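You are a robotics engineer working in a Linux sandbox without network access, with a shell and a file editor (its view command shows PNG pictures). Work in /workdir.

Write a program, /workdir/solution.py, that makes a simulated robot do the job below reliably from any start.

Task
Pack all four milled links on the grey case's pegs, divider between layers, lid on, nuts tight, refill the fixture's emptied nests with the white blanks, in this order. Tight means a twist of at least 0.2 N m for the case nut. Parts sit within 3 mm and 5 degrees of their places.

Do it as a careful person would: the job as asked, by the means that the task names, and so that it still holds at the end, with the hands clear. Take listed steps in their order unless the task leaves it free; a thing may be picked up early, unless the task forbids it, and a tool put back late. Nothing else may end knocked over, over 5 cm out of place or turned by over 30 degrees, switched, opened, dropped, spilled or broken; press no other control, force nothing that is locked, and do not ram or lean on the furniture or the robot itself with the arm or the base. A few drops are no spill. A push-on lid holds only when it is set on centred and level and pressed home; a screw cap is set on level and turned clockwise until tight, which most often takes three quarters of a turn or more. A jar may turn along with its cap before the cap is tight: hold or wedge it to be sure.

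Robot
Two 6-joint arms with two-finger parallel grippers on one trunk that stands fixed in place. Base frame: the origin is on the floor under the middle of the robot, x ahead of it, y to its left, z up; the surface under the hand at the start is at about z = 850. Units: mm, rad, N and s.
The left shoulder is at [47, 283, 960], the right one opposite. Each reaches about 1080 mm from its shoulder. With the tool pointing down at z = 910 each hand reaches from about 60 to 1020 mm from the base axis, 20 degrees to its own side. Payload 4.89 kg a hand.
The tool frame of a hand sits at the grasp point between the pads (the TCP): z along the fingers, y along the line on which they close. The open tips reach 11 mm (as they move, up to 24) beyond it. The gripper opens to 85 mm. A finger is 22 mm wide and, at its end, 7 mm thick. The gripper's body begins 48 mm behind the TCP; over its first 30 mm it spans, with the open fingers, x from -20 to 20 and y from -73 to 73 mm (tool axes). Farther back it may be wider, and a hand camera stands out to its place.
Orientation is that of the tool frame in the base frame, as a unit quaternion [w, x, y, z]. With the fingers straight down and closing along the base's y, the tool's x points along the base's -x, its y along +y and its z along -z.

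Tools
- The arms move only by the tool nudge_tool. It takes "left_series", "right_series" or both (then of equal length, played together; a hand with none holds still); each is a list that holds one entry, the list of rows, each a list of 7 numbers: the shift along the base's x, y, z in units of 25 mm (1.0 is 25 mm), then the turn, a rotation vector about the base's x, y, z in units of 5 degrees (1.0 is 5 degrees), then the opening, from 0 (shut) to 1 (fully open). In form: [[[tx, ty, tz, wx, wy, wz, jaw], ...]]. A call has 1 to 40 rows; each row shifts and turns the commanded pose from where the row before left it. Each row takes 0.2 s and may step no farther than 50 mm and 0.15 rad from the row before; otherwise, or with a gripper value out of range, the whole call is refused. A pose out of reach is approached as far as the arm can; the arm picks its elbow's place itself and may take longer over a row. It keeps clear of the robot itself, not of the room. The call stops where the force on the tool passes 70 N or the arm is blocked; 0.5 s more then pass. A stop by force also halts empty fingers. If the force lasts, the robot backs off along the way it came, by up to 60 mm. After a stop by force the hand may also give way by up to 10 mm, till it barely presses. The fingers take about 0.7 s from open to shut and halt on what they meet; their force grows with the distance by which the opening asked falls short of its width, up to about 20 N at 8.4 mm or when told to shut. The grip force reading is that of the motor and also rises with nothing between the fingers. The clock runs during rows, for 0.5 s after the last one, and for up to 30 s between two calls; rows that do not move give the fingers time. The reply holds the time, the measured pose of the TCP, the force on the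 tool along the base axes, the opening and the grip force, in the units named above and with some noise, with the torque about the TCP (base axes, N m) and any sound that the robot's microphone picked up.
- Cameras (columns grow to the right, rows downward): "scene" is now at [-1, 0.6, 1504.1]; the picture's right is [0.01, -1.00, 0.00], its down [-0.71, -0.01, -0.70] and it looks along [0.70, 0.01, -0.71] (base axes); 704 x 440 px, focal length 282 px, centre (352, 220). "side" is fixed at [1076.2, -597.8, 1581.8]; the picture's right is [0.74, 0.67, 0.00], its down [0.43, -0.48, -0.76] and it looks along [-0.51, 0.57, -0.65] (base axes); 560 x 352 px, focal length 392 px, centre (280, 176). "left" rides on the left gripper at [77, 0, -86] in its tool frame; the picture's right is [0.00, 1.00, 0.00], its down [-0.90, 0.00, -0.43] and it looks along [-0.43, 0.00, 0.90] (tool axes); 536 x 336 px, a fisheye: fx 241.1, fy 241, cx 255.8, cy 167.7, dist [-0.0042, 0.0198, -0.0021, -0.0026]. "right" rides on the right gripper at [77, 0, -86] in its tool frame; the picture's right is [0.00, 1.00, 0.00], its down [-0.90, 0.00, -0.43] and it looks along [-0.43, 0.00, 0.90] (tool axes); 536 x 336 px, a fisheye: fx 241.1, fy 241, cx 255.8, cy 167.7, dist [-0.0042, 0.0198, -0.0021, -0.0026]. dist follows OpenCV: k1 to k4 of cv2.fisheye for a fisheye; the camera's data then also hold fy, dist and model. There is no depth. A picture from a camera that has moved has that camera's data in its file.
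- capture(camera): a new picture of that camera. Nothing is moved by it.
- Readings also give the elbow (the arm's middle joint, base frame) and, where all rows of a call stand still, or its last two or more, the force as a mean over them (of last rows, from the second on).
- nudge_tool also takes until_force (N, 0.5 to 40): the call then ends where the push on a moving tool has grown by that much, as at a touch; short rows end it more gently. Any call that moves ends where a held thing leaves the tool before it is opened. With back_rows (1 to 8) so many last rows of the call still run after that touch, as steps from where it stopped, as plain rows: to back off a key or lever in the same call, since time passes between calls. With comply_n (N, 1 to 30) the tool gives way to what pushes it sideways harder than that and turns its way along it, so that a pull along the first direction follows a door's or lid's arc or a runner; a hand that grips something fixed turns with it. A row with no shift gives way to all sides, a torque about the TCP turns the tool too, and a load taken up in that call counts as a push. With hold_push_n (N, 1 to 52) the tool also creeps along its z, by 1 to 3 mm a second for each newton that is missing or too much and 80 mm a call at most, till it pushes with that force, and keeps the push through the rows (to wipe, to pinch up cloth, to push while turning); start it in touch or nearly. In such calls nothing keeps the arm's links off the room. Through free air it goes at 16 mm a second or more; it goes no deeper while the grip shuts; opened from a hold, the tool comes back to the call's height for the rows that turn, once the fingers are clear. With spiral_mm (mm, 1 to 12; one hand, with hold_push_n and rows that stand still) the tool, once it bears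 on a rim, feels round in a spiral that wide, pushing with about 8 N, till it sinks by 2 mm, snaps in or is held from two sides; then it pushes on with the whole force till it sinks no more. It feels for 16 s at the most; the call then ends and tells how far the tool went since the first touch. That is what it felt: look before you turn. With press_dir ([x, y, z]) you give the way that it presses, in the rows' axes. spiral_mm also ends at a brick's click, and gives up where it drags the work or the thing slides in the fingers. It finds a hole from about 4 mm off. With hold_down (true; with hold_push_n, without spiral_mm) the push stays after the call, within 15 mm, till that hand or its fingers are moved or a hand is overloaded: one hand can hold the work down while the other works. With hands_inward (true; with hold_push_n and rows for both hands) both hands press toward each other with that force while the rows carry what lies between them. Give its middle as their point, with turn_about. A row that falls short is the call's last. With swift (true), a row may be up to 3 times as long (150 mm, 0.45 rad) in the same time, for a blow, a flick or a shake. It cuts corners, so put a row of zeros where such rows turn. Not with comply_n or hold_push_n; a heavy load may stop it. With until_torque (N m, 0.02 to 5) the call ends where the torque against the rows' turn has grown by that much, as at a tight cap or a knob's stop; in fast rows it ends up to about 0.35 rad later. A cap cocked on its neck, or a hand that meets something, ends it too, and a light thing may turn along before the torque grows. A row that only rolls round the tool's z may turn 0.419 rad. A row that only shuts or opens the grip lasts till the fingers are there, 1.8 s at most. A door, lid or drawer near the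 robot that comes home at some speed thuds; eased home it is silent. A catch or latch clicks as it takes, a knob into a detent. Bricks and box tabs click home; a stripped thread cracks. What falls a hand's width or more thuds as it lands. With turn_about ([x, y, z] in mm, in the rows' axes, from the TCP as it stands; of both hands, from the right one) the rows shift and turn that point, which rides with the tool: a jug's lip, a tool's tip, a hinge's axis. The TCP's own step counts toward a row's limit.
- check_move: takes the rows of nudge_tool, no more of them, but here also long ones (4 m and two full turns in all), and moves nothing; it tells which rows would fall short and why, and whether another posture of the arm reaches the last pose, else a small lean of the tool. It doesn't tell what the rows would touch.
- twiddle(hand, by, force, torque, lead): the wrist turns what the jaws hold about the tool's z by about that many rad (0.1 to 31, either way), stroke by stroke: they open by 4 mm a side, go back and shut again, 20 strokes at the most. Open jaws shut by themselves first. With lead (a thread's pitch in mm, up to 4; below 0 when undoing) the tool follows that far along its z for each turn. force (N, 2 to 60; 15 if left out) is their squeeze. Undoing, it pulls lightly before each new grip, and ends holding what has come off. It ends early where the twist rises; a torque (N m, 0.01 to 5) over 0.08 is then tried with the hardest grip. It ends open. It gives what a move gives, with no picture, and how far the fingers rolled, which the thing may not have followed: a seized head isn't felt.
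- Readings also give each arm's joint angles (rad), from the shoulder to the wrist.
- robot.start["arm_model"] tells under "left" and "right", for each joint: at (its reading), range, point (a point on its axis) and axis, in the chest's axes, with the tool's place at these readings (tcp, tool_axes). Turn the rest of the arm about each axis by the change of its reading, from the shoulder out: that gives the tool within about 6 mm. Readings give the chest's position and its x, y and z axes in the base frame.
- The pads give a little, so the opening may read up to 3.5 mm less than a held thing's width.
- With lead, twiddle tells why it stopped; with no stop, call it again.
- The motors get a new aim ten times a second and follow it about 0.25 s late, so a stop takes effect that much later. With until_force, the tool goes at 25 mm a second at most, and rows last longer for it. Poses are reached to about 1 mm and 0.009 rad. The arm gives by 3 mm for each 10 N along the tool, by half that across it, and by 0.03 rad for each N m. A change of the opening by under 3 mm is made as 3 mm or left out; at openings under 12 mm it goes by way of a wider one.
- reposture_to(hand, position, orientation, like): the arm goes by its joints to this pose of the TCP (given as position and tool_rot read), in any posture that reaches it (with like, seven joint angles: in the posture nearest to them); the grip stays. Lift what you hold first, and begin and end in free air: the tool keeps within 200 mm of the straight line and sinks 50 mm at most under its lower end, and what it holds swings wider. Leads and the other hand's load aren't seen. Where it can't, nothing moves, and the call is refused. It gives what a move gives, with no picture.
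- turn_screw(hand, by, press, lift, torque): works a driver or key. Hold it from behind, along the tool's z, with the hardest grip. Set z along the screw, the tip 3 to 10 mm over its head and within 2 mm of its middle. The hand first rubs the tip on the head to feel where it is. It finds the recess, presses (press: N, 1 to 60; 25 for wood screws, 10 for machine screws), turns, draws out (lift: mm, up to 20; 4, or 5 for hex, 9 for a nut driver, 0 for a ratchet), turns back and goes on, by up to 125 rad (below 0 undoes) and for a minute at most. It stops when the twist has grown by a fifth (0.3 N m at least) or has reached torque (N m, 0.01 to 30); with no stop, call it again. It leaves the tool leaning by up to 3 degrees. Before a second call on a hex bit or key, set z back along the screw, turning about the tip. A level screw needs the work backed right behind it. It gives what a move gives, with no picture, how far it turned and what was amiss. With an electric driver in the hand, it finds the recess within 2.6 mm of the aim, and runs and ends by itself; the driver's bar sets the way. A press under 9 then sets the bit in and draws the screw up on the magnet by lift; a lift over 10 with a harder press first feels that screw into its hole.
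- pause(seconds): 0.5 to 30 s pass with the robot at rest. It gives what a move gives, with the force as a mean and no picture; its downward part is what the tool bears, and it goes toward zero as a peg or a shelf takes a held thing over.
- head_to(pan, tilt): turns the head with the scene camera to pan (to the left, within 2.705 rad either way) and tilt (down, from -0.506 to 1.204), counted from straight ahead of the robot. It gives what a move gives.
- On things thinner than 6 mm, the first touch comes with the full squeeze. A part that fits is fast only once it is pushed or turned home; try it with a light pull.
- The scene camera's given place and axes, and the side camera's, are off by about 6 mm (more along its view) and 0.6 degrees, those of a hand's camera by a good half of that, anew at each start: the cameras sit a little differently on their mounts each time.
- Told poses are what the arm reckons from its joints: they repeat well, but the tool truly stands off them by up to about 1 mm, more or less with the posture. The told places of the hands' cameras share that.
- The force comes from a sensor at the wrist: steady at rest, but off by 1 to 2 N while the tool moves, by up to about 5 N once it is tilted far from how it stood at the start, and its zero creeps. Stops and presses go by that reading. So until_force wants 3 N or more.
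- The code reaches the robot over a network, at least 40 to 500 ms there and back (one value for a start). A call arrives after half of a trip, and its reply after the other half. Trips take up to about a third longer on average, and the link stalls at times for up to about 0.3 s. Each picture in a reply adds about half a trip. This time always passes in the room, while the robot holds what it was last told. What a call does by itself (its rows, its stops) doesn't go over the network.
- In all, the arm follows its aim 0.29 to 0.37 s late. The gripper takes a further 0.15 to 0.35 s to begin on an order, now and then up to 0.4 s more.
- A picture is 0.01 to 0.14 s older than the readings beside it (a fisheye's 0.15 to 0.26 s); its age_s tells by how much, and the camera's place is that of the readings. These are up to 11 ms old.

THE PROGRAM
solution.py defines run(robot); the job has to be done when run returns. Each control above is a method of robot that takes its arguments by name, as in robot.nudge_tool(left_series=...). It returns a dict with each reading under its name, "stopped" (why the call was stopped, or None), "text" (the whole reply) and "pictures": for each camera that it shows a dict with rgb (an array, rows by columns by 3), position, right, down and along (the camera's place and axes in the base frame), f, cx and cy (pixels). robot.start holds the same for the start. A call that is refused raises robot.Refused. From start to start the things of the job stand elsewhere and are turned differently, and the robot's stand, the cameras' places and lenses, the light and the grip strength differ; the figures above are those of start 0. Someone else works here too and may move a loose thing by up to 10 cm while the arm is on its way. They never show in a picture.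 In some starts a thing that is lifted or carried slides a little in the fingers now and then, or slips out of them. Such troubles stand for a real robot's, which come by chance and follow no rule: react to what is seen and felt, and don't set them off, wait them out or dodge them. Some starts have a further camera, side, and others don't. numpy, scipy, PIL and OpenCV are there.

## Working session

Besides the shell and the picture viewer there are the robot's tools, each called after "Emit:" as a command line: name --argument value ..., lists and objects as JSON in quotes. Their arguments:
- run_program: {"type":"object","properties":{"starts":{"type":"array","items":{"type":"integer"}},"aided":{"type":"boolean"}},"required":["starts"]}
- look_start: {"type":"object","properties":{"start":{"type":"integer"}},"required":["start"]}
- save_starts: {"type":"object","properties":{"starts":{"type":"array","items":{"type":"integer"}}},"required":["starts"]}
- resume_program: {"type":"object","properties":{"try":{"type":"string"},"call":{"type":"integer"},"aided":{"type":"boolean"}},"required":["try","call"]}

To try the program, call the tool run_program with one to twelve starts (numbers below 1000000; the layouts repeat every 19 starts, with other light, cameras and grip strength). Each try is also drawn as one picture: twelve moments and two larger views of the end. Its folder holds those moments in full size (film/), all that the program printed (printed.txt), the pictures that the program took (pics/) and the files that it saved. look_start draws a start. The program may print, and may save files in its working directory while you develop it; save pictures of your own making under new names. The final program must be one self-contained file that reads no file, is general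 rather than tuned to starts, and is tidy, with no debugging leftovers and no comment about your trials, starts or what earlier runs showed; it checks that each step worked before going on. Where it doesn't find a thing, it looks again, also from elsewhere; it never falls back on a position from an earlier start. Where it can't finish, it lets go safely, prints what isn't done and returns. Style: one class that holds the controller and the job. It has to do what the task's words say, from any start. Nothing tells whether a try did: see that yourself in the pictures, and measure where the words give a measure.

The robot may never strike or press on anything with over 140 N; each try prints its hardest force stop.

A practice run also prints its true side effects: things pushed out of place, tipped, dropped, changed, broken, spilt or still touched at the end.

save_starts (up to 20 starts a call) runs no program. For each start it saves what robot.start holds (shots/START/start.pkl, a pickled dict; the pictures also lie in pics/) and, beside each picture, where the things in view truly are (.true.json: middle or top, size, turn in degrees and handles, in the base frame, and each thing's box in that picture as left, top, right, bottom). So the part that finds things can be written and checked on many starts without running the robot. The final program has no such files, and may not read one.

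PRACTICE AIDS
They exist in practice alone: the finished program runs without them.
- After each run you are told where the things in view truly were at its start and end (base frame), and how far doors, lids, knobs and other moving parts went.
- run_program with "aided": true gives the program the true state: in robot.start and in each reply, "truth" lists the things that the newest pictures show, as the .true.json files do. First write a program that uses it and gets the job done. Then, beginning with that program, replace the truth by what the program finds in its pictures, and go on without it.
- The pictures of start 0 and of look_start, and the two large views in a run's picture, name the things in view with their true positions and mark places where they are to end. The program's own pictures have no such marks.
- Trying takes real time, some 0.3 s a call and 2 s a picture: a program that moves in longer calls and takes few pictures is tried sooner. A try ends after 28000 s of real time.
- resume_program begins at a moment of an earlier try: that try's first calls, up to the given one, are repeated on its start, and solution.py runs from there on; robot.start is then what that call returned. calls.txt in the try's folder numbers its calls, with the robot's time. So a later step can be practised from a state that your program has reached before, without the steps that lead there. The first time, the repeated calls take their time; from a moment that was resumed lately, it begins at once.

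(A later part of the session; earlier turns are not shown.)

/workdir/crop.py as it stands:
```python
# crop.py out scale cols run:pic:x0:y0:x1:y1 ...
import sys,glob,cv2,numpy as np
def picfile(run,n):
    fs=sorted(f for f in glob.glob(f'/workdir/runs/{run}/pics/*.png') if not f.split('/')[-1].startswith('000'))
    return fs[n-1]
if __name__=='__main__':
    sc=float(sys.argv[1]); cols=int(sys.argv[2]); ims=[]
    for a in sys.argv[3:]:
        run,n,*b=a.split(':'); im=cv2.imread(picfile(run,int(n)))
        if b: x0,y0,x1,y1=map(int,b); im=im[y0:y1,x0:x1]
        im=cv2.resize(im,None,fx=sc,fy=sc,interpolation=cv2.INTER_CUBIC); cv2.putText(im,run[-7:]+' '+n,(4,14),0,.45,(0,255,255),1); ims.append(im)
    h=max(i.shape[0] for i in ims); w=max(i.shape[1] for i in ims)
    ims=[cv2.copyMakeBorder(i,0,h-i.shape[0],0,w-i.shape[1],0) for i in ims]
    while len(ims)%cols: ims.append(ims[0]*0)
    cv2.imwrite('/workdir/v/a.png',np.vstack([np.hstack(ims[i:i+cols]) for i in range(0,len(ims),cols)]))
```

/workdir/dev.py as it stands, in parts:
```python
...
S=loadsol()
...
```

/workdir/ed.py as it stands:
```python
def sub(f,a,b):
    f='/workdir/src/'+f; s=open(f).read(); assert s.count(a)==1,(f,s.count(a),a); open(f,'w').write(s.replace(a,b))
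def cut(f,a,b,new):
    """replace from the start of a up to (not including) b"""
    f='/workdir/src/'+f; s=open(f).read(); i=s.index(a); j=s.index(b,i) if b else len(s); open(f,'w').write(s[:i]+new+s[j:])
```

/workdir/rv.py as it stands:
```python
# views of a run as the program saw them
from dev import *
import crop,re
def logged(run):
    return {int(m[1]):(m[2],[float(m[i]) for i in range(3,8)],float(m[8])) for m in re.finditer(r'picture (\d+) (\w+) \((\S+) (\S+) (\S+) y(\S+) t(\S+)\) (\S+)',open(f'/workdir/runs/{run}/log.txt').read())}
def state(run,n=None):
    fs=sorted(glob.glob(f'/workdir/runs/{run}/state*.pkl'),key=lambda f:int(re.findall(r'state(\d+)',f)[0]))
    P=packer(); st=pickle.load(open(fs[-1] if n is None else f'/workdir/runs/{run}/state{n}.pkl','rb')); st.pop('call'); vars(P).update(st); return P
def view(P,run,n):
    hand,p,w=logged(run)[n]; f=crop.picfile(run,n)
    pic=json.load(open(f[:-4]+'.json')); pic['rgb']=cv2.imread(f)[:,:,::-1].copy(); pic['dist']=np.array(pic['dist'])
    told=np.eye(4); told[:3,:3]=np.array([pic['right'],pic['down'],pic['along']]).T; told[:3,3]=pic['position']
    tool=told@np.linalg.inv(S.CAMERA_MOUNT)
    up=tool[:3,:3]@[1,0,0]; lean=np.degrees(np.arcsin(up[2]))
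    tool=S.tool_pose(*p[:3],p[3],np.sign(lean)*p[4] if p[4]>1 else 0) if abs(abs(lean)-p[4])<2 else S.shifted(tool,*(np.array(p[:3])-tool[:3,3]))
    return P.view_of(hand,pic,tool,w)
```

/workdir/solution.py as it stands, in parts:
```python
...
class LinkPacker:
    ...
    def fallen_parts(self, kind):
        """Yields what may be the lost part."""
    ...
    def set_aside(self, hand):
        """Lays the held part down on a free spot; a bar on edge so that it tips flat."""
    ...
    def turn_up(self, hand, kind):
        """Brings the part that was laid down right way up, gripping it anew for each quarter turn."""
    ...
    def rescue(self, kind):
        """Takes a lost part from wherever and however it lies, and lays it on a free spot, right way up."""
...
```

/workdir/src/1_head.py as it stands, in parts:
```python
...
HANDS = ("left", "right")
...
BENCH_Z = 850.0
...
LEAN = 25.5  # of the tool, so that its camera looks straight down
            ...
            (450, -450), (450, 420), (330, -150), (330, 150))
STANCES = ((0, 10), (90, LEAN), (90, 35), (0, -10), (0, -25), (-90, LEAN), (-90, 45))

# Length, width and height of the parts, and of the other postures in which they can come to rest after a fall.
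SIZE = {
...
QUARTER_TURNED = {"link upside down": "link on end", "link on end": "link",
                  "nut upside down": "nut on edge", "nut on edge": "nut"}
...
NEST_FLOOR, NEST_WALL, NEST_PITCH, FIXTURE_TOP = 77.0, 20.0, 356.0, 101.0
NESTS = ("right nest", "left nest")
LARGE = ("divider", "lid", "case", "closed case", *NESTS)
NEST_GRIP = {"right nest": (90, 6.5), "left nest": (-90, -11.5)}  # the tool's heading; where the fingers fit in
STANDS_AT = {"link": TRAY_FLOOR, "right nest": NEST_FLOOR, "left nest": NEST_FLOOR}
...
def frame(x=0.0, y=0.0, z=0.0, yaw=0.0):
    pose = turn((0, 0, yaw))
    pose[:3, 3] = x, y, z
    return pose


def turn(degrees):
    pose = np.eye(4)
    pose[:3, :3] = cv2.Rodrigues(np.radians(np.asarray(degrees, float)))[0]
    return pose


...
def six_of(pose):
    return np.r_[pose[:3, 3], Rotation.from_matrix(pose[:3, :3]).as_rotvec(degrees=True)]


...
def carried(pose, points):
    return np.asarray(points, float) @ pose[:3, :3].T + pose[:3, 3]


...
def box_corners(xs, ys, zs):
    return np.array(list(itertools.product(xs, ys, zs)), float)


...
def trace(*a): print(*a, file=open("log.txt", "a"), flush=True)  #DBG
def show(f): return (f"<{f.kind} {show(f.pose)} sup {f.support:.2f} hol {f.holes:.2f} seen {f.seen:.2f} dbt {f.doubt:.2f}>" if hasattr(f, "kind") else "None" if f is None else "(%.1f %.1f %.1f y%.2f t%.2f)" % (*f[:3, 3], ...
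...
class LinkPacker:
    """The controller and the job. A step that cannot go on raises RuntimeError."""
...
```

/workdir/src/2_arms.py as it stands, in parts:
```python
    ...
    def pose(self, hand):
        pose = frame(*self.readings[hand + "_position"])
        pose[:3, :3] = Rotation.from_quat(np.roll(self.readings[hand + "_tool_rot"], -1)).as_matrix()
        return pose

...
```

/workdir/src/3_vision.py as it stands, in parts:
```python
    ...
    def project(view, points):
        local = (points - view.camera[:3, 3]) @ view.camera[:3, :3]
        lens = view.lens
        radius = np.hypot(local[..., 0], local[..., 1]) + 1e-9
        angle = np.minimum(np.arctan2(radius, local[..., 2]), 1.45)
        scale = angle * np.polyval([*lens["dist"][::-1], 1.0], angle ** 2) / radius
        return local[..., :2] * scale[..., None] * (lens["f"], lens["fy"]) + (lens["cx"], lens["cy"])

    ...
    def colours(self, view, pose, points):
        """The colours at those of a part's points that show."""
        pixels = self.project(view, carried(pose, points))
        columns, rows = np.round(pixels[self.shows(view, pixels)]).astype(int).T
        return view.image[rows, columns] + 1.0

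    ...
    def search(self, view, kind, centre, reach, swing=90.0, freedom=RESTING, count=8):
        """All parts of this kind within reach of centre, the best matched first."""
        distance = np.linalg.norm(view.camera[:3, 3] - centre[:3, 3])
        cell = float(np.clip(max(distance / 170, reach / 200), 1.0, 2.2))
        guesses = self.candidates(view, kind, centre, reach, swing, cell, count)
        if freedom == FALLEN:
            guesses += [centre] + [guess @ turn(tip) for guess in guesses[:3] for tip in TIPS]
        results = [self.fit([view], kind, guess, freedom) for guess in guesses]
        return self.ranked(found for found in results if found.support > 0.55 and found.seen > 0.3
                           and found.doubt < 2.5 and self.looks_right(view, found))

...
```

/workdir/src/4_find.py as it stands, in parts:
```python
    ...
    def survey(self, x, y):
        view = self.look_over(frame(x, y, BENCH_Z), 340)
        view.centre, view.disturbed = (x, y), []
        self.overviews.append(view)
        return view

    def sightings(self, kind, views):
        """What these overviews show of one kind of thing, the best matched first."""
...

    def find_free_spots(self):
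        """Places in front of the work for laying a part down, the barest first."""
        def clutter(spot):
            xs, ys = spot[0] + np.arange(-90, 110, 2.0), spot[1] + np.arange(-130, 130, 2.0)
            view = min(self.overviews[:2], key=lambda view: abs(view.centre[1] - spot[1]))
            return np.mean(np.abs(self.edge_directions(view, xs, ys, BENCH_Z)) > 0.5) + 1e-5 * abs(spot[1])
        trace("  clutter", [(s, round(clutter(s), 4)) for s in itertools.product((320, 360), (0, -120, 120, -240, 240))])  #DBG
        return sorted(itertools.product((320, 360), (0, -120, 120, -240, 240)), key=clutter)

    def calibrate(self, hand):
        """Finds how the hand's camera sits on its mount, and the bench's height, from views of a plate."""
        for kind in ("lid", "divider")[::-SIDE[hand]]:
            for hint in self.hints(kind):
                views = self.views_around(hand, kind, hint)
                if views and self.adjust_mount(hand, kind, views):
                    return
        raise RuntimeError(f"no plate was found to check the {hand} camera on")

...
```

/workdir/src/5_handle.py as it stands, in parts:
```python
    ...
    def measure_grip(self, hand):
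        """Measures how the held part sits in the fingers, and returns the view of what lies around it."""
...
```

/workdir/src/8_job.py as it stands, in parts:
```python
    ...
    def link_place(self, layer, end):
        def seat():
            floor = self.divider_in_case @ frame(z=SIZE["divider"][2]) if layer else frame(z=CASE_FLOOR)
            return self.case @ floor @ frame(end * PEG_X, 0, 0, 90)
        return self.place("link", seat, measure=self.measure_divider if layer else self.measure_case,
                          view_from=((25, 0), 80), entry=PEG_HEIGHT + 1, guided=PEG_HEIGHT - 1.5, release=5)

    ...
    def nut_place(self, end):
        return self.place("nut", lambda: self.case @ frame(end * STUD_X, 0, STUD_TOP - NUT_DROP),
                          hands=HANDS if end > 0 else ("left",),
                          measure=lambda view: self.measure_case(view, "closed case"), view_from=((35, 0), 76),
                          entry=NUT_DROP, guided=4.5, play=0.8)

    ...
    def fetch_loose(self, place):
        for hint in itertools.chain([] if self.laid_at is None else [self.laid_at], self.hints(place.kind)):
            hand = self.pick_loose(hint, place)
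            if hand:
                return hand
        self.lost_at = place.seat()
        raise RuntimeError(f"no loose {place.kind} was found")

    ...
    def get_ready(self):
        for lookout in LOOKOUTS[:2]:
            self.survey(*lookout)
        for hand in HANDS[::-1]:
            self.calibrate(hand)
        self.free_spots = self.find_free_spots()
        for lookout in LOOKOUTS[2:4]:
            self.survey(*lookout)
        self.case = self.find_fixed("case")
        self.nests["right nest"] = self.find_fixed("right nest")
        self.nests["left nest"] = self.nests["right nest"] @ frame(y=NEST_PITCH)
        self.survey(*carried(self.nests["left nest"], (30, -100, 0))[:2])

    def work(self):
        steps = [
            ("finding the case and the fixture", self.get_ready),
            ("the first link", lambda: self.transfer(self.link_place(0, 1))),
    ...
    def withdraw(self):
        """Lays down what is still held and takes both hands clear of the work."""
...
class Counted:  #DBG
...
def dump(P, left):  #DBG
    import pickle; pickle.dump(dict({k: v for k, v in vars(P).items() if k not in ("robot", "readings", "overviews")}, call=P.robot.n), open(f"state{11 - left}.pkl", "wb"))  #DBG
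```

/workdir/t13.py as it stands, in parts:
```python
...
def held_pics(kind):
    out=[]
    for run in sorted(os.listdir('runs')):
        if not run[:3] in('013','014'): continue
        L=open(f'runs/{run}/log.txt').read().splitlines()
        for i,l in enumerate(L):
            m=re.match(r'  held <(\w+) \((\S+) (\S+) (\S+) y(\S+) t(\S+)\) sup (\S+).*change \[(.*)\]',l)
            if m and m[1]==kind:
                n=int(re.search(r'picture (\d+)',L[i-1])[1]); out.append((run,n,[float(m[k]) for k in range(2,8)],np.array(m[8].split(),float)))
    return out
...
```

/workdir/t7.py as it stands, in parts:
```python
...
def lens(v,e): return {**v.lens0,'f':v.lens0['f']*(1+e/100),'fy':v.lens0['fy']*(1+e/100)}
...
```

```bash
cd /workdir && cat > t16.py <<'EOF'
from t13 import *
import types
S.trace=lambda *a:None
for kind in ('nut','link','blank','divider','lid'):
    print('==',kind); sups=[]
    for run,n,p,ch in held_pics(kind):
        P=state(run); v=view(P,run,n); h=v.hand
        L=open(f'runs/{run}/log.txt').read()
        tilt=p[4]
        if tilt>2.5 and np.abs(ch[3:5]).max()<1.5: continue
        g=S.frame(*p[:3],p[3])@np.linalg.inv(S.frame(*ch[:3],ch[5]))
        P.held[h]=types.SimpleNamespace(kind=kind,grip=np.linalg.inv(v.tool)@g); P.look=lambda hand:v
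        out=[]; S.trace=lambda *a:out.append(' '.join(map(str,a)))
        P.measure_grip(h); c=S.six_of(np.linalg.inv(g)@v.tool@P.held[h].grip)
        if kind=='nut' or np.abs(c).max()>1.5 or np.abs(ch).max()>2.5: print(run,n,'old',ch,p[5],'new',c.round(2),out[0][out[0].rindex('['):].replace('np.float64','')[:110])
EOF
python3 t16.py
```

```text
== nut
014_start11 50 old [ 0.61  0.3  -0.41 -0.29  0.44  0.  ] 0.84 new [ 0.57  0.58 -0.03  0.    0.01  0.  ] [(0.92), (0.95), (0.21), (0.21)]
014_start11 55 old [ 0.27 -0.65 -1.66 -0.52  0.35 -0.  ] 0.9 new [-0.65 -0.38 -0.05 -0.    0.01  0.  ] [(0.92), (0.92), (0.11), (0.28)]
014_start14 44 old [-0.25  0.49  0.17  0.13  0.57 -0.  ] 0.82 new [-0.04  0.21  0.16 -0.   -0.02 -0.  ] [(0.89), (0.89), (0.11), (0.18)]
014_start14 49 old [ 1.23  0.35 -1.27  0.32  0.36 -0.  ] 0.85 new [ 0.62  0.05 -0.09 -0.    0.01  0.  ] [(0.92), (0.92), (0.21), (0.18)]
014_start16 43 old [ 0.65  0.07 -0.94 -0.3   0.23  0.  ] 0.71 new [ 0.09  0.25  0.05 -0.   -0.01 -0.  ] [(0.82), (0.82), (0.13), (0.08)]
014_start16 44 old [ 1.42  0.2  -0.68  0.37  0.38 -0.  ] 0.75 new [ 1.43  0.41 -0.19  0.    0.01  0.  ] [(0.74), (0.16), (0.18), (0.18)]
014_start16 45 old [ 1.64  0.84 -1.65  1.38 -0.14  0.  ] 0.79 new [ 0.75  0.65 -0.22  0.01  0.01  0.  ] [(0.72), (0.17), (0.16), (0.16)]
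014_start16 46 old [-0.18 -0.06  0.54  0.61  0.44  0.  ] 0.69 new [ 1.09  0.47 -0.03 -0.   -0.01  0.  ] [(0.7), (0.08), (0.14), (0.11)]
014_start16 49 old [ 0.09  0.36 -0.1  -0.61  0.64 -0.  ] 0.68 new [ 0.19  0.34  0.21 -0.01 -0.02 -0.  ] [(0.81), (0.81), (0.08), (0.05)]
014_start16 54 old [ 0.4  -0.11 -0.57  0.65  0.6  -0.  ] 0.89 new [ 0.21 -0.42  0.02  0.   -0.   -0.  ] [(0.89), (0.92), (0.26), (0.23)]
014_start17 43 old [ 0.72  0.58 -0.67  0.37  0.26 -0.  ] 0.79 new [ 0.36  0.52  0.06  0.   -0.02 -0.  ] [(0.79), (0.79), (0.13), (0.08)]
014_start17 48 old [-0.06 -0.07 -0.28  0.14  0.49 -0.  ] 0.76 new [ 0.17 -0.23 -0.05 -0.    0.01  0.  ] [(0.92), (0.92), (0.15), (0.15)]
014_start18 65 old [ 0.97 -0.79 -0.65  0.06  0.12  0.  ] 0.71 new [ 0.46 -0.77  0.13  0.01 -0.01 -0.  ] [(0.87), (0.87), (0.18), (0.21)]
014_start20 44 old [ 0.21 -0.21 -0.54  0.64  0.74 -0.  ] 0.61 new [ 0.11 -0.34  0.08  0.01  0.01 -0.  ] [(0.89), (0.89), (0.21), (0.18)]
014_start20 45 old [ 0.1   0.16  0.55 -0.01 -0.14 -0.  ] 0.76 new [ 0.81  0.09  0.03 -0.01 -0.02 -0.  ] [(0.89), (0.89), (0.18), (0.18)]
014_start20 50 old [ 0.98  0.22 -1.9  -0.67  0.5   0.  ] 0.78 new [-0.07  0.08 -0.13 -0.    0.01  0.  ] [(0.92), (0.92), (0.16), (0.18)]
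014_start23 57 old [ 0.69  0.81 -0.55  0.25  0.15 -0.  ] 0.82 new [ 0.28  0.81  0.13 -0.   -0.02 -0.  ] [(0.89), (0.89), (0.18), (0.23)]
014_start25 43 old [-0.17 -0.4   0.22 -0.    0.73 -0.  ] 0.92 new [ 0.08 -0.47  0.12 -0.02 -0.01 -0.  ] [(0.89), (0.92), (0.11), (0.23)]
014_start25 48 old [ 1.14 -0.26 -1.44 -0.75  0.58 -0.  ] 0.86 new [ 0.29 -0.16 -0.03 -0.01  0.02 -0.  ] [(0.97), (0.97), (0.32), (0.32)]
014_start32 45 old [ 0.11  0.28 -0.42 -0.35  0.11 -0.  ] 0.71 new [-0.21  0.49  0.11 -0.   -0.   -0.  ] [(0.86), (0.89), (0.08), (0.15)]
== link
013_start10 37 old [ 0.35 -0.18 -3.15 -0.65 -1.5   0.02] 0.87 new [ 0.3  -0.13 -3.17 -0.63 -1.56  0.04] [(0.88), (0.86), (0.84), (0.87), (0.87), (0.86), (0.87), (0.69), (0.85), (0.74), (0.66), (0.85)]
013_start4 21 old [-0.38  0.48 -3.19 -0.08 -1.77  0.26] 0.9 new [-0.42  0.39 -3.15 -0.16 -1.42  0.22] [(0.92), (0.81), (0.85), (0.9), (0.81), (0.86), (0.89), (0.66), (0.88), (0.91), (0.61), (0.88)]
013_start7 37 old [ 0.16  0.51 -5.05 -0.54 -0.67 -0.68] 0.94 new [ 0.12  0.48 -5.   -0.56 -0.75 -0.68] [(0.94), (0.91), (0.88), (0.94), (0.93), (0.87), (0.93), (0.93), (0.87), (0.92), (0.66), (0.87)]
013_start7 59 old [ 0.13  0.72 -1.26 -0.25 -2.44  0.14] 0.82 new [ 0.11  0.81 -1.24 -0.25 -2.64  0.18] [(0.83), (0.59), (0.82), (0.84), (0.59), (0.78), (0.8), (0.62), (0.78), (0.76), (0.59), (0.78)]
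014_start14 36 old [ 1.53  0.37 -4.6   0.97 -3.81 -0.14] 0.96 new [ 1.5   0.41 -4.58  0.99 -4.05 -0.18] [(0.96), (0.89), (0.94), (0.96), (0.92), (0.94), (0.96), (0.67), (0.94), (0.68), (0.68), (0.94)]
014_start17 21 old [ 0.39  0.4  -0.32 -0.22 -2.9  -0.14] 0.86 new [ 0.38  0.49 -0.32 -0.2  -2.77 -0.12] [(0.86), (0.8), (0.89), (0.87), (0.54), (0.88), (0.86), (0.53), (0.87), (0.83), (0.51), (0.88)]
014_start18 54 old [-0.02 -0.71 -3.41 -0.68 -1.74 -0.13] 0.85 new [-0.06 -0.68 -3.4  -0.67 -1.62 -0.12] [(0.86), (0.84), (0.85), (0.85), (0.85), (0.85), (0.84), (0.65), (0.86), (0.85), (0.55), (0.86)]
014_start19 21 old [ 0.51 -0.22 -0.01 -0.09 -2.51 -0.2 ] 0.89 new [ 0.25 -0.44  0.34 -0.   -0.05  0.04] [(0.89), (0.78), (0.87), (0.89), (0.58), (0.88), (0.88), (0.65), (0.87), (0.6), (0.63), (0.88)]
== blank
014_start14 58 old [ 0.91  0.01 -4.55 -0.55 -4.07 -0.01] 1.0 new [ 0.92  0.05 -4.54 -0.54 -4.01  0.01] [(1.0), (0.72), (1.0), (1.0), (0.65), (1.0), (1.0), (0.67), (1.0), (1.0), (0.67), (1.0)]
014_start25 75 old [-0.05  0.35 -2.58 -0.22 -1.41  0.01] 1.0 new [-0.04  0.37 -2.57 -0.32 -1.56  0.02] [(1.0), (1.0), (0.78), (1.0), (1.0), (1.0), (1.0), (1.0), (1.0), (1.0), (1.0), (1.0)]
== divider
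013_start10 47 old [-0.6  -0.41  0.23  0.05 -1.34  0.03] 0.98 new [-0.55 -0.45  0.21  0.16 -1.67  0.03] [(0.96), (0.94), (0.94), (0.96), (0.94), (0.9), (0.96), (0.76), (0.92), (0.63), (0.66), (0.73)]
013_start12 35 old [-0.43  0.48  0.43  0.93 -1.34  0.21] 0.96 new [-0.42  0.51  0.83  1.48 -1.75  0.22] [(0.98), (0.84), (0.92), (0.98), (0.86), (0.92), (0.82), (0.76), (0.92), (0.82), (0.59), (0.84)]
013_start3 49 old [-0.36 -0.52  0.12  0.32  1.08  0.08] 1.0 new [-0.22 -0.53  0.2   0.47  1.57  0.11] [(0.98), (1.0), (0.98), (0.98), (1.0), (0.98), (0.8), (0.66), (0.98), (0.69), (0.7), (0.67)]
014_start11 36 old [ 0.94  0.3   1.14  0.64 -3.79 -0.17] 0.96 new [ 0.89  0.34  0.97  0.46 -3.89 -0.21] [(0.98), (0.88), (0.9), (0.78), (0.78), (0.76), (0.8), (0.8), (0.76), (0.84), (0.76), (0.76)]
014_start14 30 old [-2.71  0.36  0.8   0.25  1.4   0.06] 0.98 new [-1.35  0.33  0.98 -0.    4.18  0.19] [(0.98), (0.92), (0.94), (0.84), (0.8), (0.94), (0.82), (0.78), (0.8), (0.82), (0.8), (0.78)]
014_start20 30 old [ 0.86  0.14  0.59  0.49 -3.83  0.16] 0.92 new [ 0.91  0.1   0.61  0.48 -3.59  0.15] [(0.92), (0.88), (0.96), (0.78), (0.8), (0.96), (0.78), (0.78), (0.73), (0.82), (0.78), (0.8)]
014_start23 34 old [-0.52 -0.14 -1.63 -2.58 -1.19 -0.61] 0.96 new [-0.55 -0.11 -1.64 -2.57 -1.19 -0.58] [(0.96), (0.96), (0.76), (0.94), (0.96), (0.8), (0.94), (0.78), (0.82), (0.65), (0.6), (0.69)]
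014_start25 29 old [ 1.07  0.35 -0.09  0.28  1.48  0.2 ] 0.94 new [ 1.09  0.38 -0.05  0.58  1.61  0.23] [(0.94), (0.88), (0.88), (0.94), (0.84), (0.9), (0.82), (0.74), (0.9), (0.66), (0.57), (0.8)]
== lid
014_start14 40 old [-2.63  1.49 -0.33  4.33 -2.07  0.61] 0.48 new [ -0.52  -0.04 -10.66   0.85   0.44  -0.01] [(0.5), (0.36), (0.45), (0.96), (0.52), (0.96), (0.96), (0.96), (0.96), (0.96), (0.96), (0.96)]
```

```bash
cd /workdir && cat > t17.py <<'EOF'
from rv import *
S.trace=lambda *a:None
for run in [r for r in sorted(os.listdir('runs')) if r[:3] in('013','014')]:
    P=state(run,1); out=[]; vs=[]
    for n,c in ((1,(520,-200)),(2,(520,200))):
        v=view(P,run,n); v.centre,v.disturbed=c,[]; vs.append(v)
        out.append(' '.join('(%d %d %.0f s%.2f h%.2f d%.1f)'%(*f.pose[:3,3],f.support,f.holes,f.doubt) for f in P.sightings('nut',[v])))
    P.overviews=vs; cl=[]; S.trace=lambda *a:cl.append(a[1]); sp=P.find_free_spots(); S.trace=lambda *a:None
    print(run,' | '.join(out),sp[:2],[float(c[1]) for c in cl[0]][:5])
EOF
python3 t17.py
```

```text
013_start0 (454 -59 848 s0.86 h1.00 d1.2) (521 13 849 s0.80 h1.00 d1.8) | (453 -59 850 s0.90 h1.00 d2.0) (521 11 848 s0.82 h1.00 d1.5) [(320, -240), (320, -120)] [0.1459, 0.0952, 0.1316, 0.0778, 0.1512]
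013_start10 (472 12 848 s0.86 h1.00 d1.8) (477 -55 848 s0.80 h1.00 d1.2) | (476 -56 848 s1.00 h1.00 d1.9) (471 11 849 s0.92 h1.00 d1.4) [(320, 120), (320, 240)] [0.1954, 0.127, 0.0315, 0.0979, 0.037]
013_start12 (534 -127 847 s0.83 h1.00 d0.8) (524 -67 848 s0.82 h1.00 d1.1) | (523 -67 850 s0.92 h1.00 d2.1) [(360, 120), (320, 120)] [0.1415, 0.0984, 0.0964, 0.1119, 0.1119]
013_start2 (493 3 847 s0.86 h1.00 d1.7) (519 -83 846 s0.80 h1.00 d1.0) | (518 -85 849 s0.98 h1.00 d2.2) (492 0 848 s0.96 h1.00 d1.5) [(320, 120), (320, -240)] [0.2368, 0.142, 0.1087, 0.1271, 0.1449]
013_start3 (546 -111 849 s0.80 h1.00 d0.9) (592 -121 849 s0.78 h1.00 d1.5) |  [(360, 0), (320, 0)] [0.0715, 0.085, 0.2361, 0.2092, 0.1448]
013_start4 (506 18 847 s0.96 h1.00 d1.7) (572 2 848 s0.84 h1.00 d1.7) | (506 15 848 s0.90 h1.00 d1.5) (571 2 850 s0.90 h1.00 d1.6) [(360, 120), (320, 120)] [0.2374, 0.15, 0.0705, 0.1499, 0.0982]
013_start5 (524 -145 847 s0.85 h1.00 d0.7) (519 -85 849 s0.81 h1.00 d0.9) | (517 -87 850 s0.96 h1.00 d2.2) [(360, 120), (320, 120)] [0.2222, 0.1504, 0.0547, 0.1298, 0.1482]
013_start6 (607 27 850 s0.76 h1.00 d2.0) | (586 -34 849 s0.88 h1.00 d1.9) [(320, -120), (360, -120)] [0.1419, 0.126, 0.2164, 0.1834, 0.2225]
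013_start7 (462 -113 848 s0.95 h1.00 d0.6) (415 -84 846 s0.83 h1.00 d0.9) | (415 -84 849 s0.98 h1.00 d2.1) [(320, 120), (320, 0)] [0.0742, 0.0816, 0.0738, 0.1209, 0.1393]
013_start9 (478 -45 848 s0.80 h1.00 d1.3) (530 -94 850 s0.78 h1.00 d0.9) | (478 -47 849 s0.96 h1.00 d1.8) [(320, 240), (360, 240)] [0.2426, 0.1678, 0.163, 0.2541, 0.1284]
014_start11 (456 20 847 s0.84 h1.00 d1.8) (478 -48 847 s0.78 h1.00 d1.3) | (479 -49 848 s0.98 h1.00 d1.9) (457 18 848 s0.94 h1.00 d1.4) [(320, 240), (320, 120)] [0.1328, 0.0741, 0.0387, 0.1505, 0.0222]
014_start14 (492 25 847 s0.94 h1.00 d1.8) (561 -23 848 s0.79 h1.00 d1.6) | (560 -25 848 s0.90 h1.00 d1.7) (491 22 848 s0.84 h1.00 d1.4) [(320, 240), (320, -120)] [0.1601, 0.0884, 0.1507, 0.1957, 0.0665]
014_start16 (512 9 848 s0.92 h1.00 d1.6) (509 -67 846 s0.78 h1.00 d1.1) | (513 9 848 s0.92 h1.00 d1.4) (509 -67 849 s0.90 h1.00 d2.1) [(320, 240), (320, -120)] [0.2261, 0.1419, 0.1484, 0.1946, 0.1354]
014_start17 (487 -127 847 s0.85 h1.00 d0.5) (519 -76 846 s0.80 h1.00 d1.1) | (518 -76 849 s0.94 h1.00 d2.1) (636 168 850 s0.58 h0.31 d1.8) [(320, 120), (360, 120)] [0.2309, 0.1677, 0.0943, 0.2116, 0.1588]
014_start18 (536 -94 850 s0.80 h1.00 d0.9) | (596 -81 848 s0.94 h1.00 d2.3) [(360, 0), (320, 0)] [0.1582, 0.164, 0.1587, 0.2093, 0.177]
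014_start19 (453 -59 848 s0.94 h1.00 d1.1) (521 13 848 s0.80 h1.00 d1.8) | (453 -59 851 s0.90 h1.00 d1.9) (522 10 849 s0.86 h1.00 d1.5) [(320, 120), (320, 240)] [0.2456, 0.1644, 0.125, 0.1976, 0.1511]
014_start20 (519 -39 848 s0.80 h1.00 d1.4) (553 -112 849 s0.78 h1.00 d1.0) | (518 -41 848 s0.98 h1.00 d1.8) [(320, 120), (360, 120)] [0.1935, 0.1468, 0.033, 0.1536, 0.0538]
014_start23 (507 20 847 s0.92 h1.00 d1.7) (572 3 850 s0.90 h0.94 d1.6) | (572 1 848 s0.88 h1.00 d1.5) (506 18 849 s0.76 h1.00 d1.6) [(320, -120), (360, -120)] [0.0773, 0.0367, 0.1477, 0.1113, 0.0742]
014_start25 (606 25 850 s0.76 h1.00 d2.0) | (586 -33 849 s0.81 h1.00 d2.0) [(320, 240), (320, 120)] [0.136, 0.1407, 0.1269, 0.203, 0.123]
014_start32 (494 -190 845 s1.00 h1.00 d0.4) (517 -140 848 s0.83 h1.00 d0.7) |  [(320, 120), (360, 120)] [0.196, 0.1112, 0.0241, 0.1682, 0.1064]
```

```bash
cd /workdir && python3 - <<'EOF'
from ed import *
F='4_find.py'
cut(F,'    def find_free_spots','    def calibrate','''    def clutter(self, spot):
        """The share of sharp edges that the first overviews show on the bench around this spot."""
        patch = box_corners(np.arange(-90, 100, 3), np.arange(-130, 130, 3), (0,))
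        edges = [SimpleNamespace(**{**vars(view), "image": ndimage.morphological_gradient(view.image.mean(axis=2), 3)})
                 for view in self.overviews[:2]]
        return np.mean(np.concatenate([self.colours(view, frame(*spot, BENCH_Z), patch) for view in edges]) > 30)

''')
sub('8_job.py','self.free_spots = self.find_free_spots()','self.free_spots = sorted(SPARE_SPOTS, key=lambda spot: round(self.clutter(spot), 2))')
sub('1_head.py','''STANCES = ''','''STANCES = ''')
sub('1_head.py','''(-90, LEAN), (-90, 45))
''','''(-90, LEAN), (-90, 45))
SPARE_SPOTS = ((330, 0), (330, -120), (330, 120))  # where both hands could lay a part down, if the bench is bare there
''')
sub('3_vision.py','found.doubt < 2.5','found.doubt < 4')
EOF
cat > t17.py <<'EOF'
from rv import *
S.trace=lambda *a:None
for run in [r for r in sorted(os.listdir('runs')) if r[:3] in('013','014')]:
    P=state(run,1); P.overviews=[view(P,run,n) for n in (1,2)]
    print(run,[round(float(P.clutter(s)),4) for s in S.SPARE_SPOTS+((450,0),(500,-200))])
EOF
python3 t17.py
cat > exp4.py <<'EOF'

def truth(P, name):
    P.shots += 1
    r = P.robot.capture(camera="scene")
    trace("   TRUTH", [{k: v for k, v in t.items() if k not in ("box", "size", "name")} for t in r.get("truth", []) if name in t["name"] and t["centre"][0] < 420])
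def quarter(P, hand, kind, new):
    QUARTER_TURNED_OLD = dict(QUARTER_TURNED); QUARTER_TURNED.clear(); QUARTER_TURNED[kind] = new
    P.turn_up(hand, kind); QUARTER_TURNED.clear(); QUARTER_TURNED.update(QUARTER_TURNED_OLD)
def see(P, kind):
    P.lost_at = P.laid_at
    found = next(P.fallen_parts(kind), None); trace("  SEEN", show(found)); truth(P, kind); P.lost_at = None
def attempt(P, name, f):
    trace("#####", name)
    try: f()
    except RuntimeError as e:
        trace("!!!!! SETBACK", e)
        for h in HANDS:
            if P.held[h]: P.set_aside(h)
def run(robot):
    P = LinkPacker(Counted(robot)); P.get_ready(); dump(P, 10)
    def nut():
        hand = P.fetch_loose(P.nut_place(1)); P.set_aside(hand); see(P, "nut")
        quarter(P, hand, "nut upside down", "nut on edge"); see(P, "nut")
        quarter(P, hand, "nut on edge", "nut"); see(P, "nut")
    def fix(kind):
        P.lost_at = P.laid_at; P.rescue(kind); see(P, kind)
    def lean():
        hand = P.fetch_loose(P.nut_place(1)); g = P.held[hand]; g.grip = g.grip @ turn((0, -45, 0)); P.set_aside(hand); see(P, "nut")
    def away():
        hand = P.fetch_loose(P.nut_place(1)); P.free_spots = P.free_spots[1:]; P.set_aside(hand); P.free_spots = [(330, 0)]; P.laid_at = None
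    def link():
        hand = P.fetch_loose(P.link_place(0, 1)); P.set_aside(hand); see(P, "link")
        P.turn_up(hand, "link upside down"); see(P, "link")
        P.turn_up(hand, "link upside down"); see(P, "link")
    attempt(P, "nut", nut); attempt(P, "fix", lambda: fix("nut")); attempt(P, "lean", lean); attempt(P, "fix", lambda: fix("nut"))
    attempt(P, "away", away); attempt(P, "link", link)
    P.withdraw()
EOF
./build.sh && cat exp4.py >> solution.py
```

```text
013_start0 [0.0064, 0.0195, 0.0, 0.0392, 0.0617]
013_start10 [0.0, 0.0125, 0.0, 0.0337, 0.0974]
013_start12 [0.0121, 0.0161, 0.0133, 0.0146, 0.0726]
013_start2 [0.0002, 0.0, 0.0052, 0.033, 0.0933]
013_start3 [0.0189, 0.0182, 0.0146, 0.004, 0.0353]
013_start4 [0.0098, 0.0206, 0.0111, 0.0312, 0.0844]
013_start5 [0.0101, 0.0131, 0.0122, 0.0115, 0.0632]
013_start6 [0.0184, 0.0171, 0.0196, 0.0, 0.0265]
013_start7 [0.0084, 0.0383, 0.0081, 0.0308, 0.0552]
013_start9 [0.0135, 0.0175, 0.0137, 0.0251, 0.1139]
014_start11 [0.0, 0.0, 0.0, 0.0234, 0.0971]
014_start14 [0.0087, 0.0127, 0.011, 0.0319, 0.0968]
014_start16 [0.0, 0.011, 0.0052, 0.026, 0.1036]
014_start17 [0.0114, 0.0152, 0.012, 0.0129, 0.0657]
014_start18 [0.0227, 0.0232, 0.0223, 0.0098, 0.0551]
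014_start19 [0.0062, 0.0209, 0.0, 0.0489, 0.0676]
014_start20 [0.009, 0.0122, 0.0093, 0.0098, 0.0526]
014_start23 [0.0098, 0.0217, 0.011, 0.0312, 0.0849]
014_start25 [0.0165, 0.015, 0.0125, 0.0, 0.0298]
014_start32 [0.0, 0.0, 0.0, 0.0453, 0.0526]
1373 solution.py
```

```bash
cd /workdir && cat > t18.py <<'EOF'
from rv import *
ims=[]
for run in ['013_start0','013_start3','013_start6','013_start7','014_start11','014_start18','014_start25','014_start14']:
    P=state(run,1); xs=np.arange(150,600,1.5); out=[]
    for n,ys in ((1,np.arange(-330,0,1.5)),(2,np.arange(0,330,1.5))):
        v=view(P,run,n)
        pts=np.stack(np.broadcast_arrays(xs[:,None],ys[None,:],850.),-1)
        out.append(cv2.remap(v.lens['rgb'][:,:,::-1].copy(),P.project(v,pts).astype(np.float32),None,cv2.INTER_LINEAR))
    im=np.hstack(out)
    for x in (200,250,300,350,400): cv2.putText(im,'-%d'%x,(0,int((x-150)/1.5)+4),0,.4,(0,255,255))
    cv2.putText(im,run,(200,290),0,.5,(0,255,0)); ims.append(im)
cv2.imwrite('v/a.png',np.vstack([np.hstack(ims[:4]),np.hstack(ims[4:])]))
EOF
python3 t18.py
```

```text
(no output)
```

View /workdir/v/a.png

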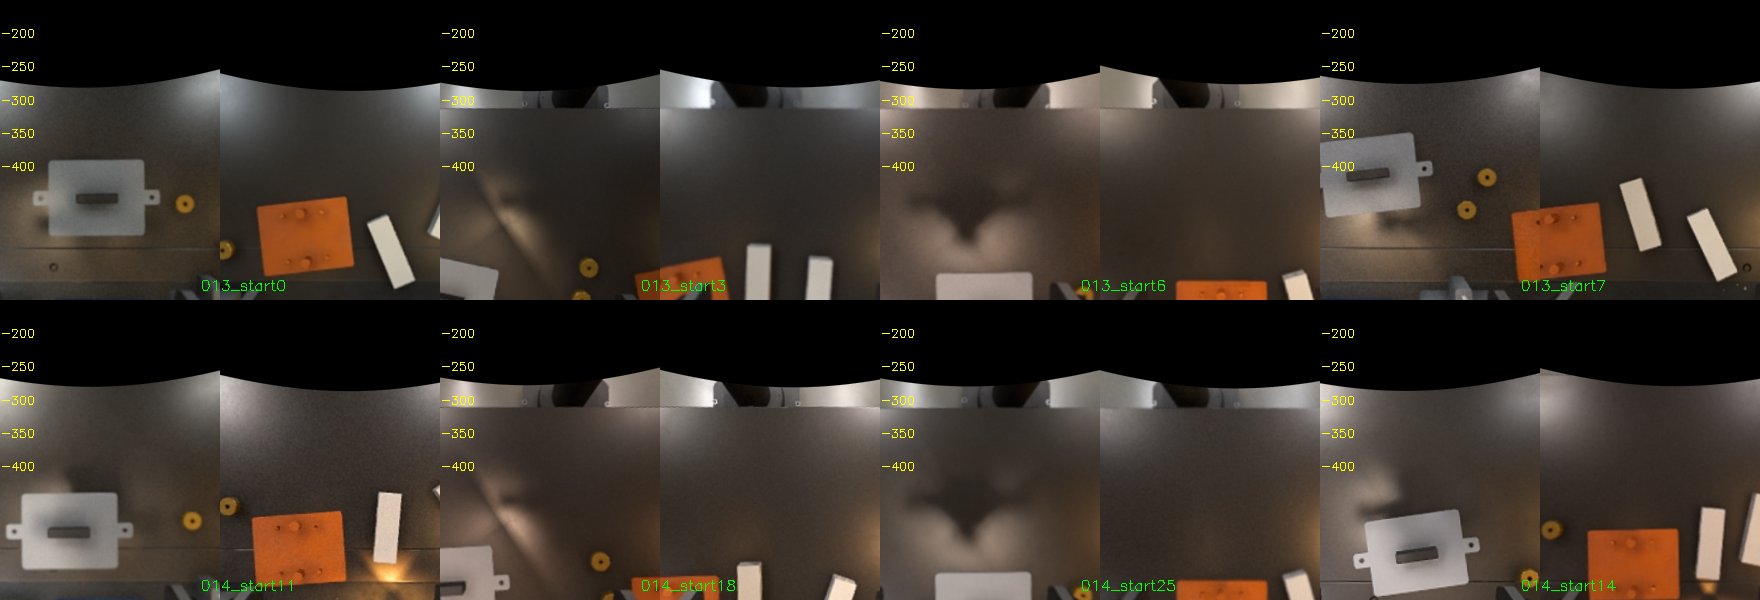

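```bash
cd /workdir && python3 - <<'EOF'
from ed import *
sub('1_head.py','''SPARE_SPOTS = ((330, 0), (330, -120), (330, 120))  # where both hands could lay a part down, if the bench is bare there
''','')
sub('1_head.py','''NESTS = ("right nest", "left nest")
''','''NESTS = ("right nest", "left nest")
APRON = 490.0  # from the nests to the middle of the bench's front strip
''')
sub('8_job.py','''        self.free_spots = sorted(SPARE_SPOTS, key=lambda spot: round(self.clutter(spot), 2))
''','')
sub('8_job.py','''        self.survey(*carried(self.nests["left nest"], (30, -100, 0))[:2])
''','''        self.survey(*carried(self.nests["left nest"], (30, -100, 0))[:2])
        spots = [(self.nests["right nest"][0, 3] - APRON, y) for y in (0, 120, -120)]
        self.free_spots = sorted(spots, key=lambda spot: round(self.clutter(spot), 2))
        trace("  spots", [(np.round(s), round(self.clutter(s), 4)) for s in self.free_spots])  #DBG
''')
sub('4_find.py','np.arange(-90, 100, 3)','np.arange(-80, 100, 3)')
EOF
sed -i 's/P.free_spots = P.free_spots\[1:\]; P.set_aside(hand); P.free_spots = \[(330, 0)\]/x = P.free_spots[0][0]; P.free_spots = [(x, 230)]; P.set_aside(hand); P.free_spots = [(x, 0)]/; s/t\["centre"\]\[0\] < 420/t["centre"][0] < P.free_spots[0][0] + 70/' exp4.py && ./build.sh && cat exp4.py >> solution.py
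```

```text
1375 solution.py
```

Emit:
run_program --starts '[0,3,7,11]' --aided true

```text
start 0: the program ran to its end; ended at 715 s after 352 calls; force stops 0; side effects: none; picture: runs/015_start0/film.png
truly, at the start (base frame, mm): milled link middle [806.0, 101.0, 935.0], turned 0.0 degrees; milled link middle [806.0, 457.0, 935.0], turned 0.0 degrees; milled link middle [638.0, -350.0, 862.0], turned -2.0 degrees; milled link middle [706.0, -350.0, 862.0], turned 3.0 degrees; case divider middle [504.0, 128.0, 860.0], turned 97.0 degrees; case lid middle [446.0, -186.0, 861.0], turned -90.0 degrees; case nut middle [454.0, -60.0, 858.0], turned -12.0 degrees; case nut middle [521.0, 12.0, 858.0], turned -14.0 degrees; white blank middle [523.0, 254.0, 858.0], turned -67.0 degrees; white blank middle [458.0, 345.0, 858.0], turned 66.0 degrees; aluminium blank middle [638.0, -180.0, 862.0], turned 2.0 degrees; link case middle [655.0, -25.0, 879.0], turned 0.0 degrees; four-nest fixture middle [816.0, 285.0, 922.0], turned 0.0 degrees; aluminium blank middle [706.0, -177.0, 862.0], turned -3.0 degrees; tray for blanks middle [745.0, -180.0, 861.0], turned 0.0 degrees
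truly, at the end (base frame, mm): milled link middle [806.0, 101.0, 935.0], turned 0.0 degrees; milled link middle [806.0, 457.0, 935.0], turned 0.0 degrees; milled link middle [638.0, -350.0, 862.0], turned -2.0 degrees; milled link middle [315.0, 0.0, 858.0], turned 0.0 degrees; case divider middle [504.0, 128.0, 860.0], turned 97.0 degrees; case lid middle [446.0, -186.0, 861.0], turned -90.0 degrees; case nut middle [315.0, 229.0, 858.0], turned 114.0 degrees; case nut middle [521.0, 12.0, 858.0], turned -14.0 degrees; white blank middle [523.0, 254.0, 858.0], turned -67.0 degrees; white blank middle [458.0, 345.0, 858.0], turned 66.0 degrees
truly, parts that move: vise screw turns from 0 (shut) to 1080 (open) degrees: 0 at the start, 0 to 0 on the way, 0 at the end; sliding jaw slides from -1 (shut) to 12 (open) mm: 0.1 at the start, 0.1 to 0.1 on the way, 0.1 at the end; spindle guard turns from 0 (shut) to 100 (open) degrees: 0 at the start, 0 to 0 on the way, 0 at the end
[ WARN:0@134.371] global loadsave.cpp:1063 imwrite_ Unsupported depth image for selected encoder is fallbacked to CV_8U.

start 3: the program ran to its end; ended at 612 s after 320 calls; force stops 0; side effects: none; picture: runs/015_start3/film.png
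truly, at the start (base frame, mm): milled link middle [906.0, 1.0, 935.0], turned 0.0 degrees; milled link middle [906.0, 357.0, 935.0], turned 0.0 degrees; milled link middle [738.0, -450.0, 862.0], turned -2.0 degrees; milled link middle [806.0, -450.0, 862.0], turned 3.0 degrees; case divider middle [598.0, 36.0, 860.0], turned 101.0 degrees; case lid middle [593.0, -322.0, 861.0], turned 78.0 degrees; case nut middle [545.0, -111.0, 858.0], turned 10.0 degrees; case nut middle [592.0, -122.0, 858.0], turned -14.0 degrees; white blank middle [566.0, 149.0, 858.0], turned 88.0 degrees; white blank middle [584.0, 236.0, 858.0], turned 86.0 degrees; aluminium blank middle [738.0, -280.0, 862.0], turned 2.0 degrees; link case middle [755.0, -125.0, 879.0], turned 0.0 degrees; aluminium blank middle [806.0, -277.0, 862.0], turned -3.0 degrees; spindle guard middle [806.0, 548.0, 1343.0], turned to 0.0 degrees (shut 0.0, open 100.0); tray for blanks middle [845.0, -280.0, 861.0], turned 0.0 degrees
truly, at the end (base frame, mm): milled link middle [906.0, 1.0, 935.0], turned 0.0 degrees; milled link middle [906.0, 357.0, 935.0], turned 0.0 degrees; milled link middle [417.0, 1.0, 858.0], turned 0.0 degrees; milled link middle [806.0, -450.0, 862.0], turned 3.0 degrees; case divider middle [598.0, 36.0, 860.0], turned 101.0 degrees; case lid middle [593.0, -322.0, 861.0], turned 78.0 degrees; case nut middle [386.0, 72.0, 863.0], turned -126.0 degrees; case nut middle [415.0, 231.0, 858.0], turned 163.0 degrees; white blank middle [566.0, 149.0, 858.0], turned 88.0 degrees; white blank middle [584.0, 236.0, 858.0], turned 86.0 degrees
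truly, parts that move: spindle guard turns from 0 (shut) to 100 (open) degrees: 0 at the start, 0 to 0 on the way, 0 at the end; sliding jaw slides from -1 (shut) to 12 (open) mm: 0.1 at the start, 0.1 to 0.1 on the way, 0.1 at the end
[ WARN:0@134.333] global loadsave.cpp:1063 imwrite_ Unsupported depth image for selected encoder is fallbacked to CV_8U.

start 7: the program ran to its end; ended at 747 s after 349 calls; force stops 0; side effects: none; picture: runs/015_start7/film.png
truly, at the start (base frame, mm): milled link middle [806.0, 1.0, 935.0], turned 0.0 degrees; milled link middle [806.0, 357.0, 935.0], turned 0.0 degrees; milled link middle [638.0, -450.0, 862.0], turned -2.0 degrees; milled link middle [706.0, -450.0, 862.0], turned 3.0 degrees; case divider middle [512.0, 28.0, 860.0], turned 96.0 degrees; case lid middle [412.0, -255.0, 861.0], turned 97.0 degrees; case nut middle [415.0, -85.0, 858.0], turned 4.0 degrees; case nut middle [462.0, -114.0, 858.0], turned 22.0 degrees; white blank middle [469.0, 153.0, 858.0], turned 107.0 degrees; white blank middle [512.0, 255.0, 858.0], turned 116.0 degrees; aluminium blank middle [638.0, -280.0, 862.0], turned 2.0 degrees; link case middle [655.0, -125.0, 879.0], turned 0.0 degrees; aluminium blank middle [706.0, -277.0, 862.0], turned -3.0 degrees; tray for blanks middle [745.0, -280.0, 861.0], turned 0.0 degrees; aluminium blank middle [774.0, -280.0, 862.0], turned 1.0 degrees
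truly, at the end (base frame, mm): milled link middle [806.0, 1.0, 935.0], turned 0.0 degrees; milled link middle [806.0, 357.0, 935.0], turned 0.0 degrees; milled link middle [638.0, -450.0, 862.0], turned -2.0 degrees; milled link middle [316.0, 14.0, 858.0], turned 0.0 degrees; case divider middle [512.0, 28.0, 860.0], turned 96.0 degrees; case lid middle [412.0, -255.0, 861.0], turned 97.0 degrees; case nut middle [415.0, -85.0, 858.0], turned 4.0 degrees; case nut middle [316.0, 231.0, 858.0], turned 115.0 degrees; white blank middle [469.0, 153.0, 858.0], turned 107.0 degrees; white blank middle [512.0, 255.0, 858.0], turned 116.0 degrees; aluminium blank middle [638.0, -280.0, 862.0], turned 2.0 degrees
truly, parts that move: vise screw turns from 0 (shut) to 1080 (open) degrees: 0 at the start, 0 to 0 on the way, 0 at the end; sliding jaw slides from -1 (shut) to 12 (open) mm: 0.1 at the start, 0.1 to 0.1 on the way, 0.1 at the end; spindle guard turns from 0 (shut) to 100 (open) degrees: 0 at the start, 0 to 0 on the way, 0 at the end; far left ball plunger slides from 0 (shut) to 2 (open) mm: 0.2 at the start, 0.2 to 0.2 on the way, 0.2 at the end
[ WARN:0@137.899] global loadsave.cpp:1063 imwrite_ Unsupported depth image for selected encoder is fallbacked to CV_8U.

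start 11: the program ran to its end; ended at 708 s after 353 calls; force stops 0; side effects: none; picture: runs/015_start11/film.png
truly, at the start (base frame, mm): milled link middle [806.0, 101.0, 935.0], turned 0.0 degrees; milled link middle [806.0, 457.0, 935.0], turned 0.0 degrees; milled link middle [638.0, -350.0, 862.0], turned -2.0 degrees; milled link middle [706.0, -350.0, 862.0], turned 3.0 degrees; case divider middle [521.0, 119.0, 860.0], turned 94.0 degrees; case lid middle [495.0, -225.0, 861.0], turned 91.0 degrees; case nut middle [478.0, -48.0, 858.0], turned -30.0 degrees; case nut middle [457.0, 20.0, 858.0], turned -3.0 degrees; white blank middle [487.0, 249.0, 858.0], turned 85.0 degrees; white blank middle [465.0, 360.0, 858.0], turned -55.0 degrees; spindle guard middle [706.0, 648.0, 1343.0], turned to 0.0 degrees (shut 0.0, open 100.0); aluminium blank middle [865.0, 457.0, 935.0], turned 0.0 degrees; four-nest fixture middle [816.0, 285.0, 922.0], turned 0.0 degrees; link case middle [655.0, -25.0, 879.0], turned 0.0 degrees
truly, at the end (base frame, mm): milled link middle [806.0, 101.0, 935.0], turned 0.0 degrees; milled link middle [806.0, 457.0, 935.0], turned 0.0 degrees; milled link middle [638.0, -350.0, 862.0], turned -2.0 degrees; milled link middle [317.0, 0.0, 858.0], turned 0.0 degrees; case divider middle [521.0, 119.0, 860.0], turned 94.0 degrees; case lid middle [495.0, -225.0, 861.0], turned 91.0 degrees; case nut middle [317.0, 230.0, 858.0], turned 78.0 degrees; case nut middle [457.0, 20.0, 858.0], turned -3.0 degrees; white blank middle [487.0, 249.0, 858.0], turned 85.0 degrees; white blank middle [465.0, 360.0, 858.0], turned -55.0 degrees
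truly, parts that move: spindle guard turns from 0 (shut) to 100 (open) degrees: 0 at the start, 0 to 0 on the way, 0 at the end; vise screw turns from 0 (shut) to 1080 (open) degrees: 0 at the start, 0 to 0 on the way, 0 at the end; sliding jaw slides from -1 (shut) to 12 (open) mm: 0.1 at the start, 0.1 to 0.1 on the way, 0.1 at the end
[ WARN:0@150.465] global loadsave.cpp:1063 imwrite_ Unsupported depth image for selected encoder is fallbacked to CV_8U.
```

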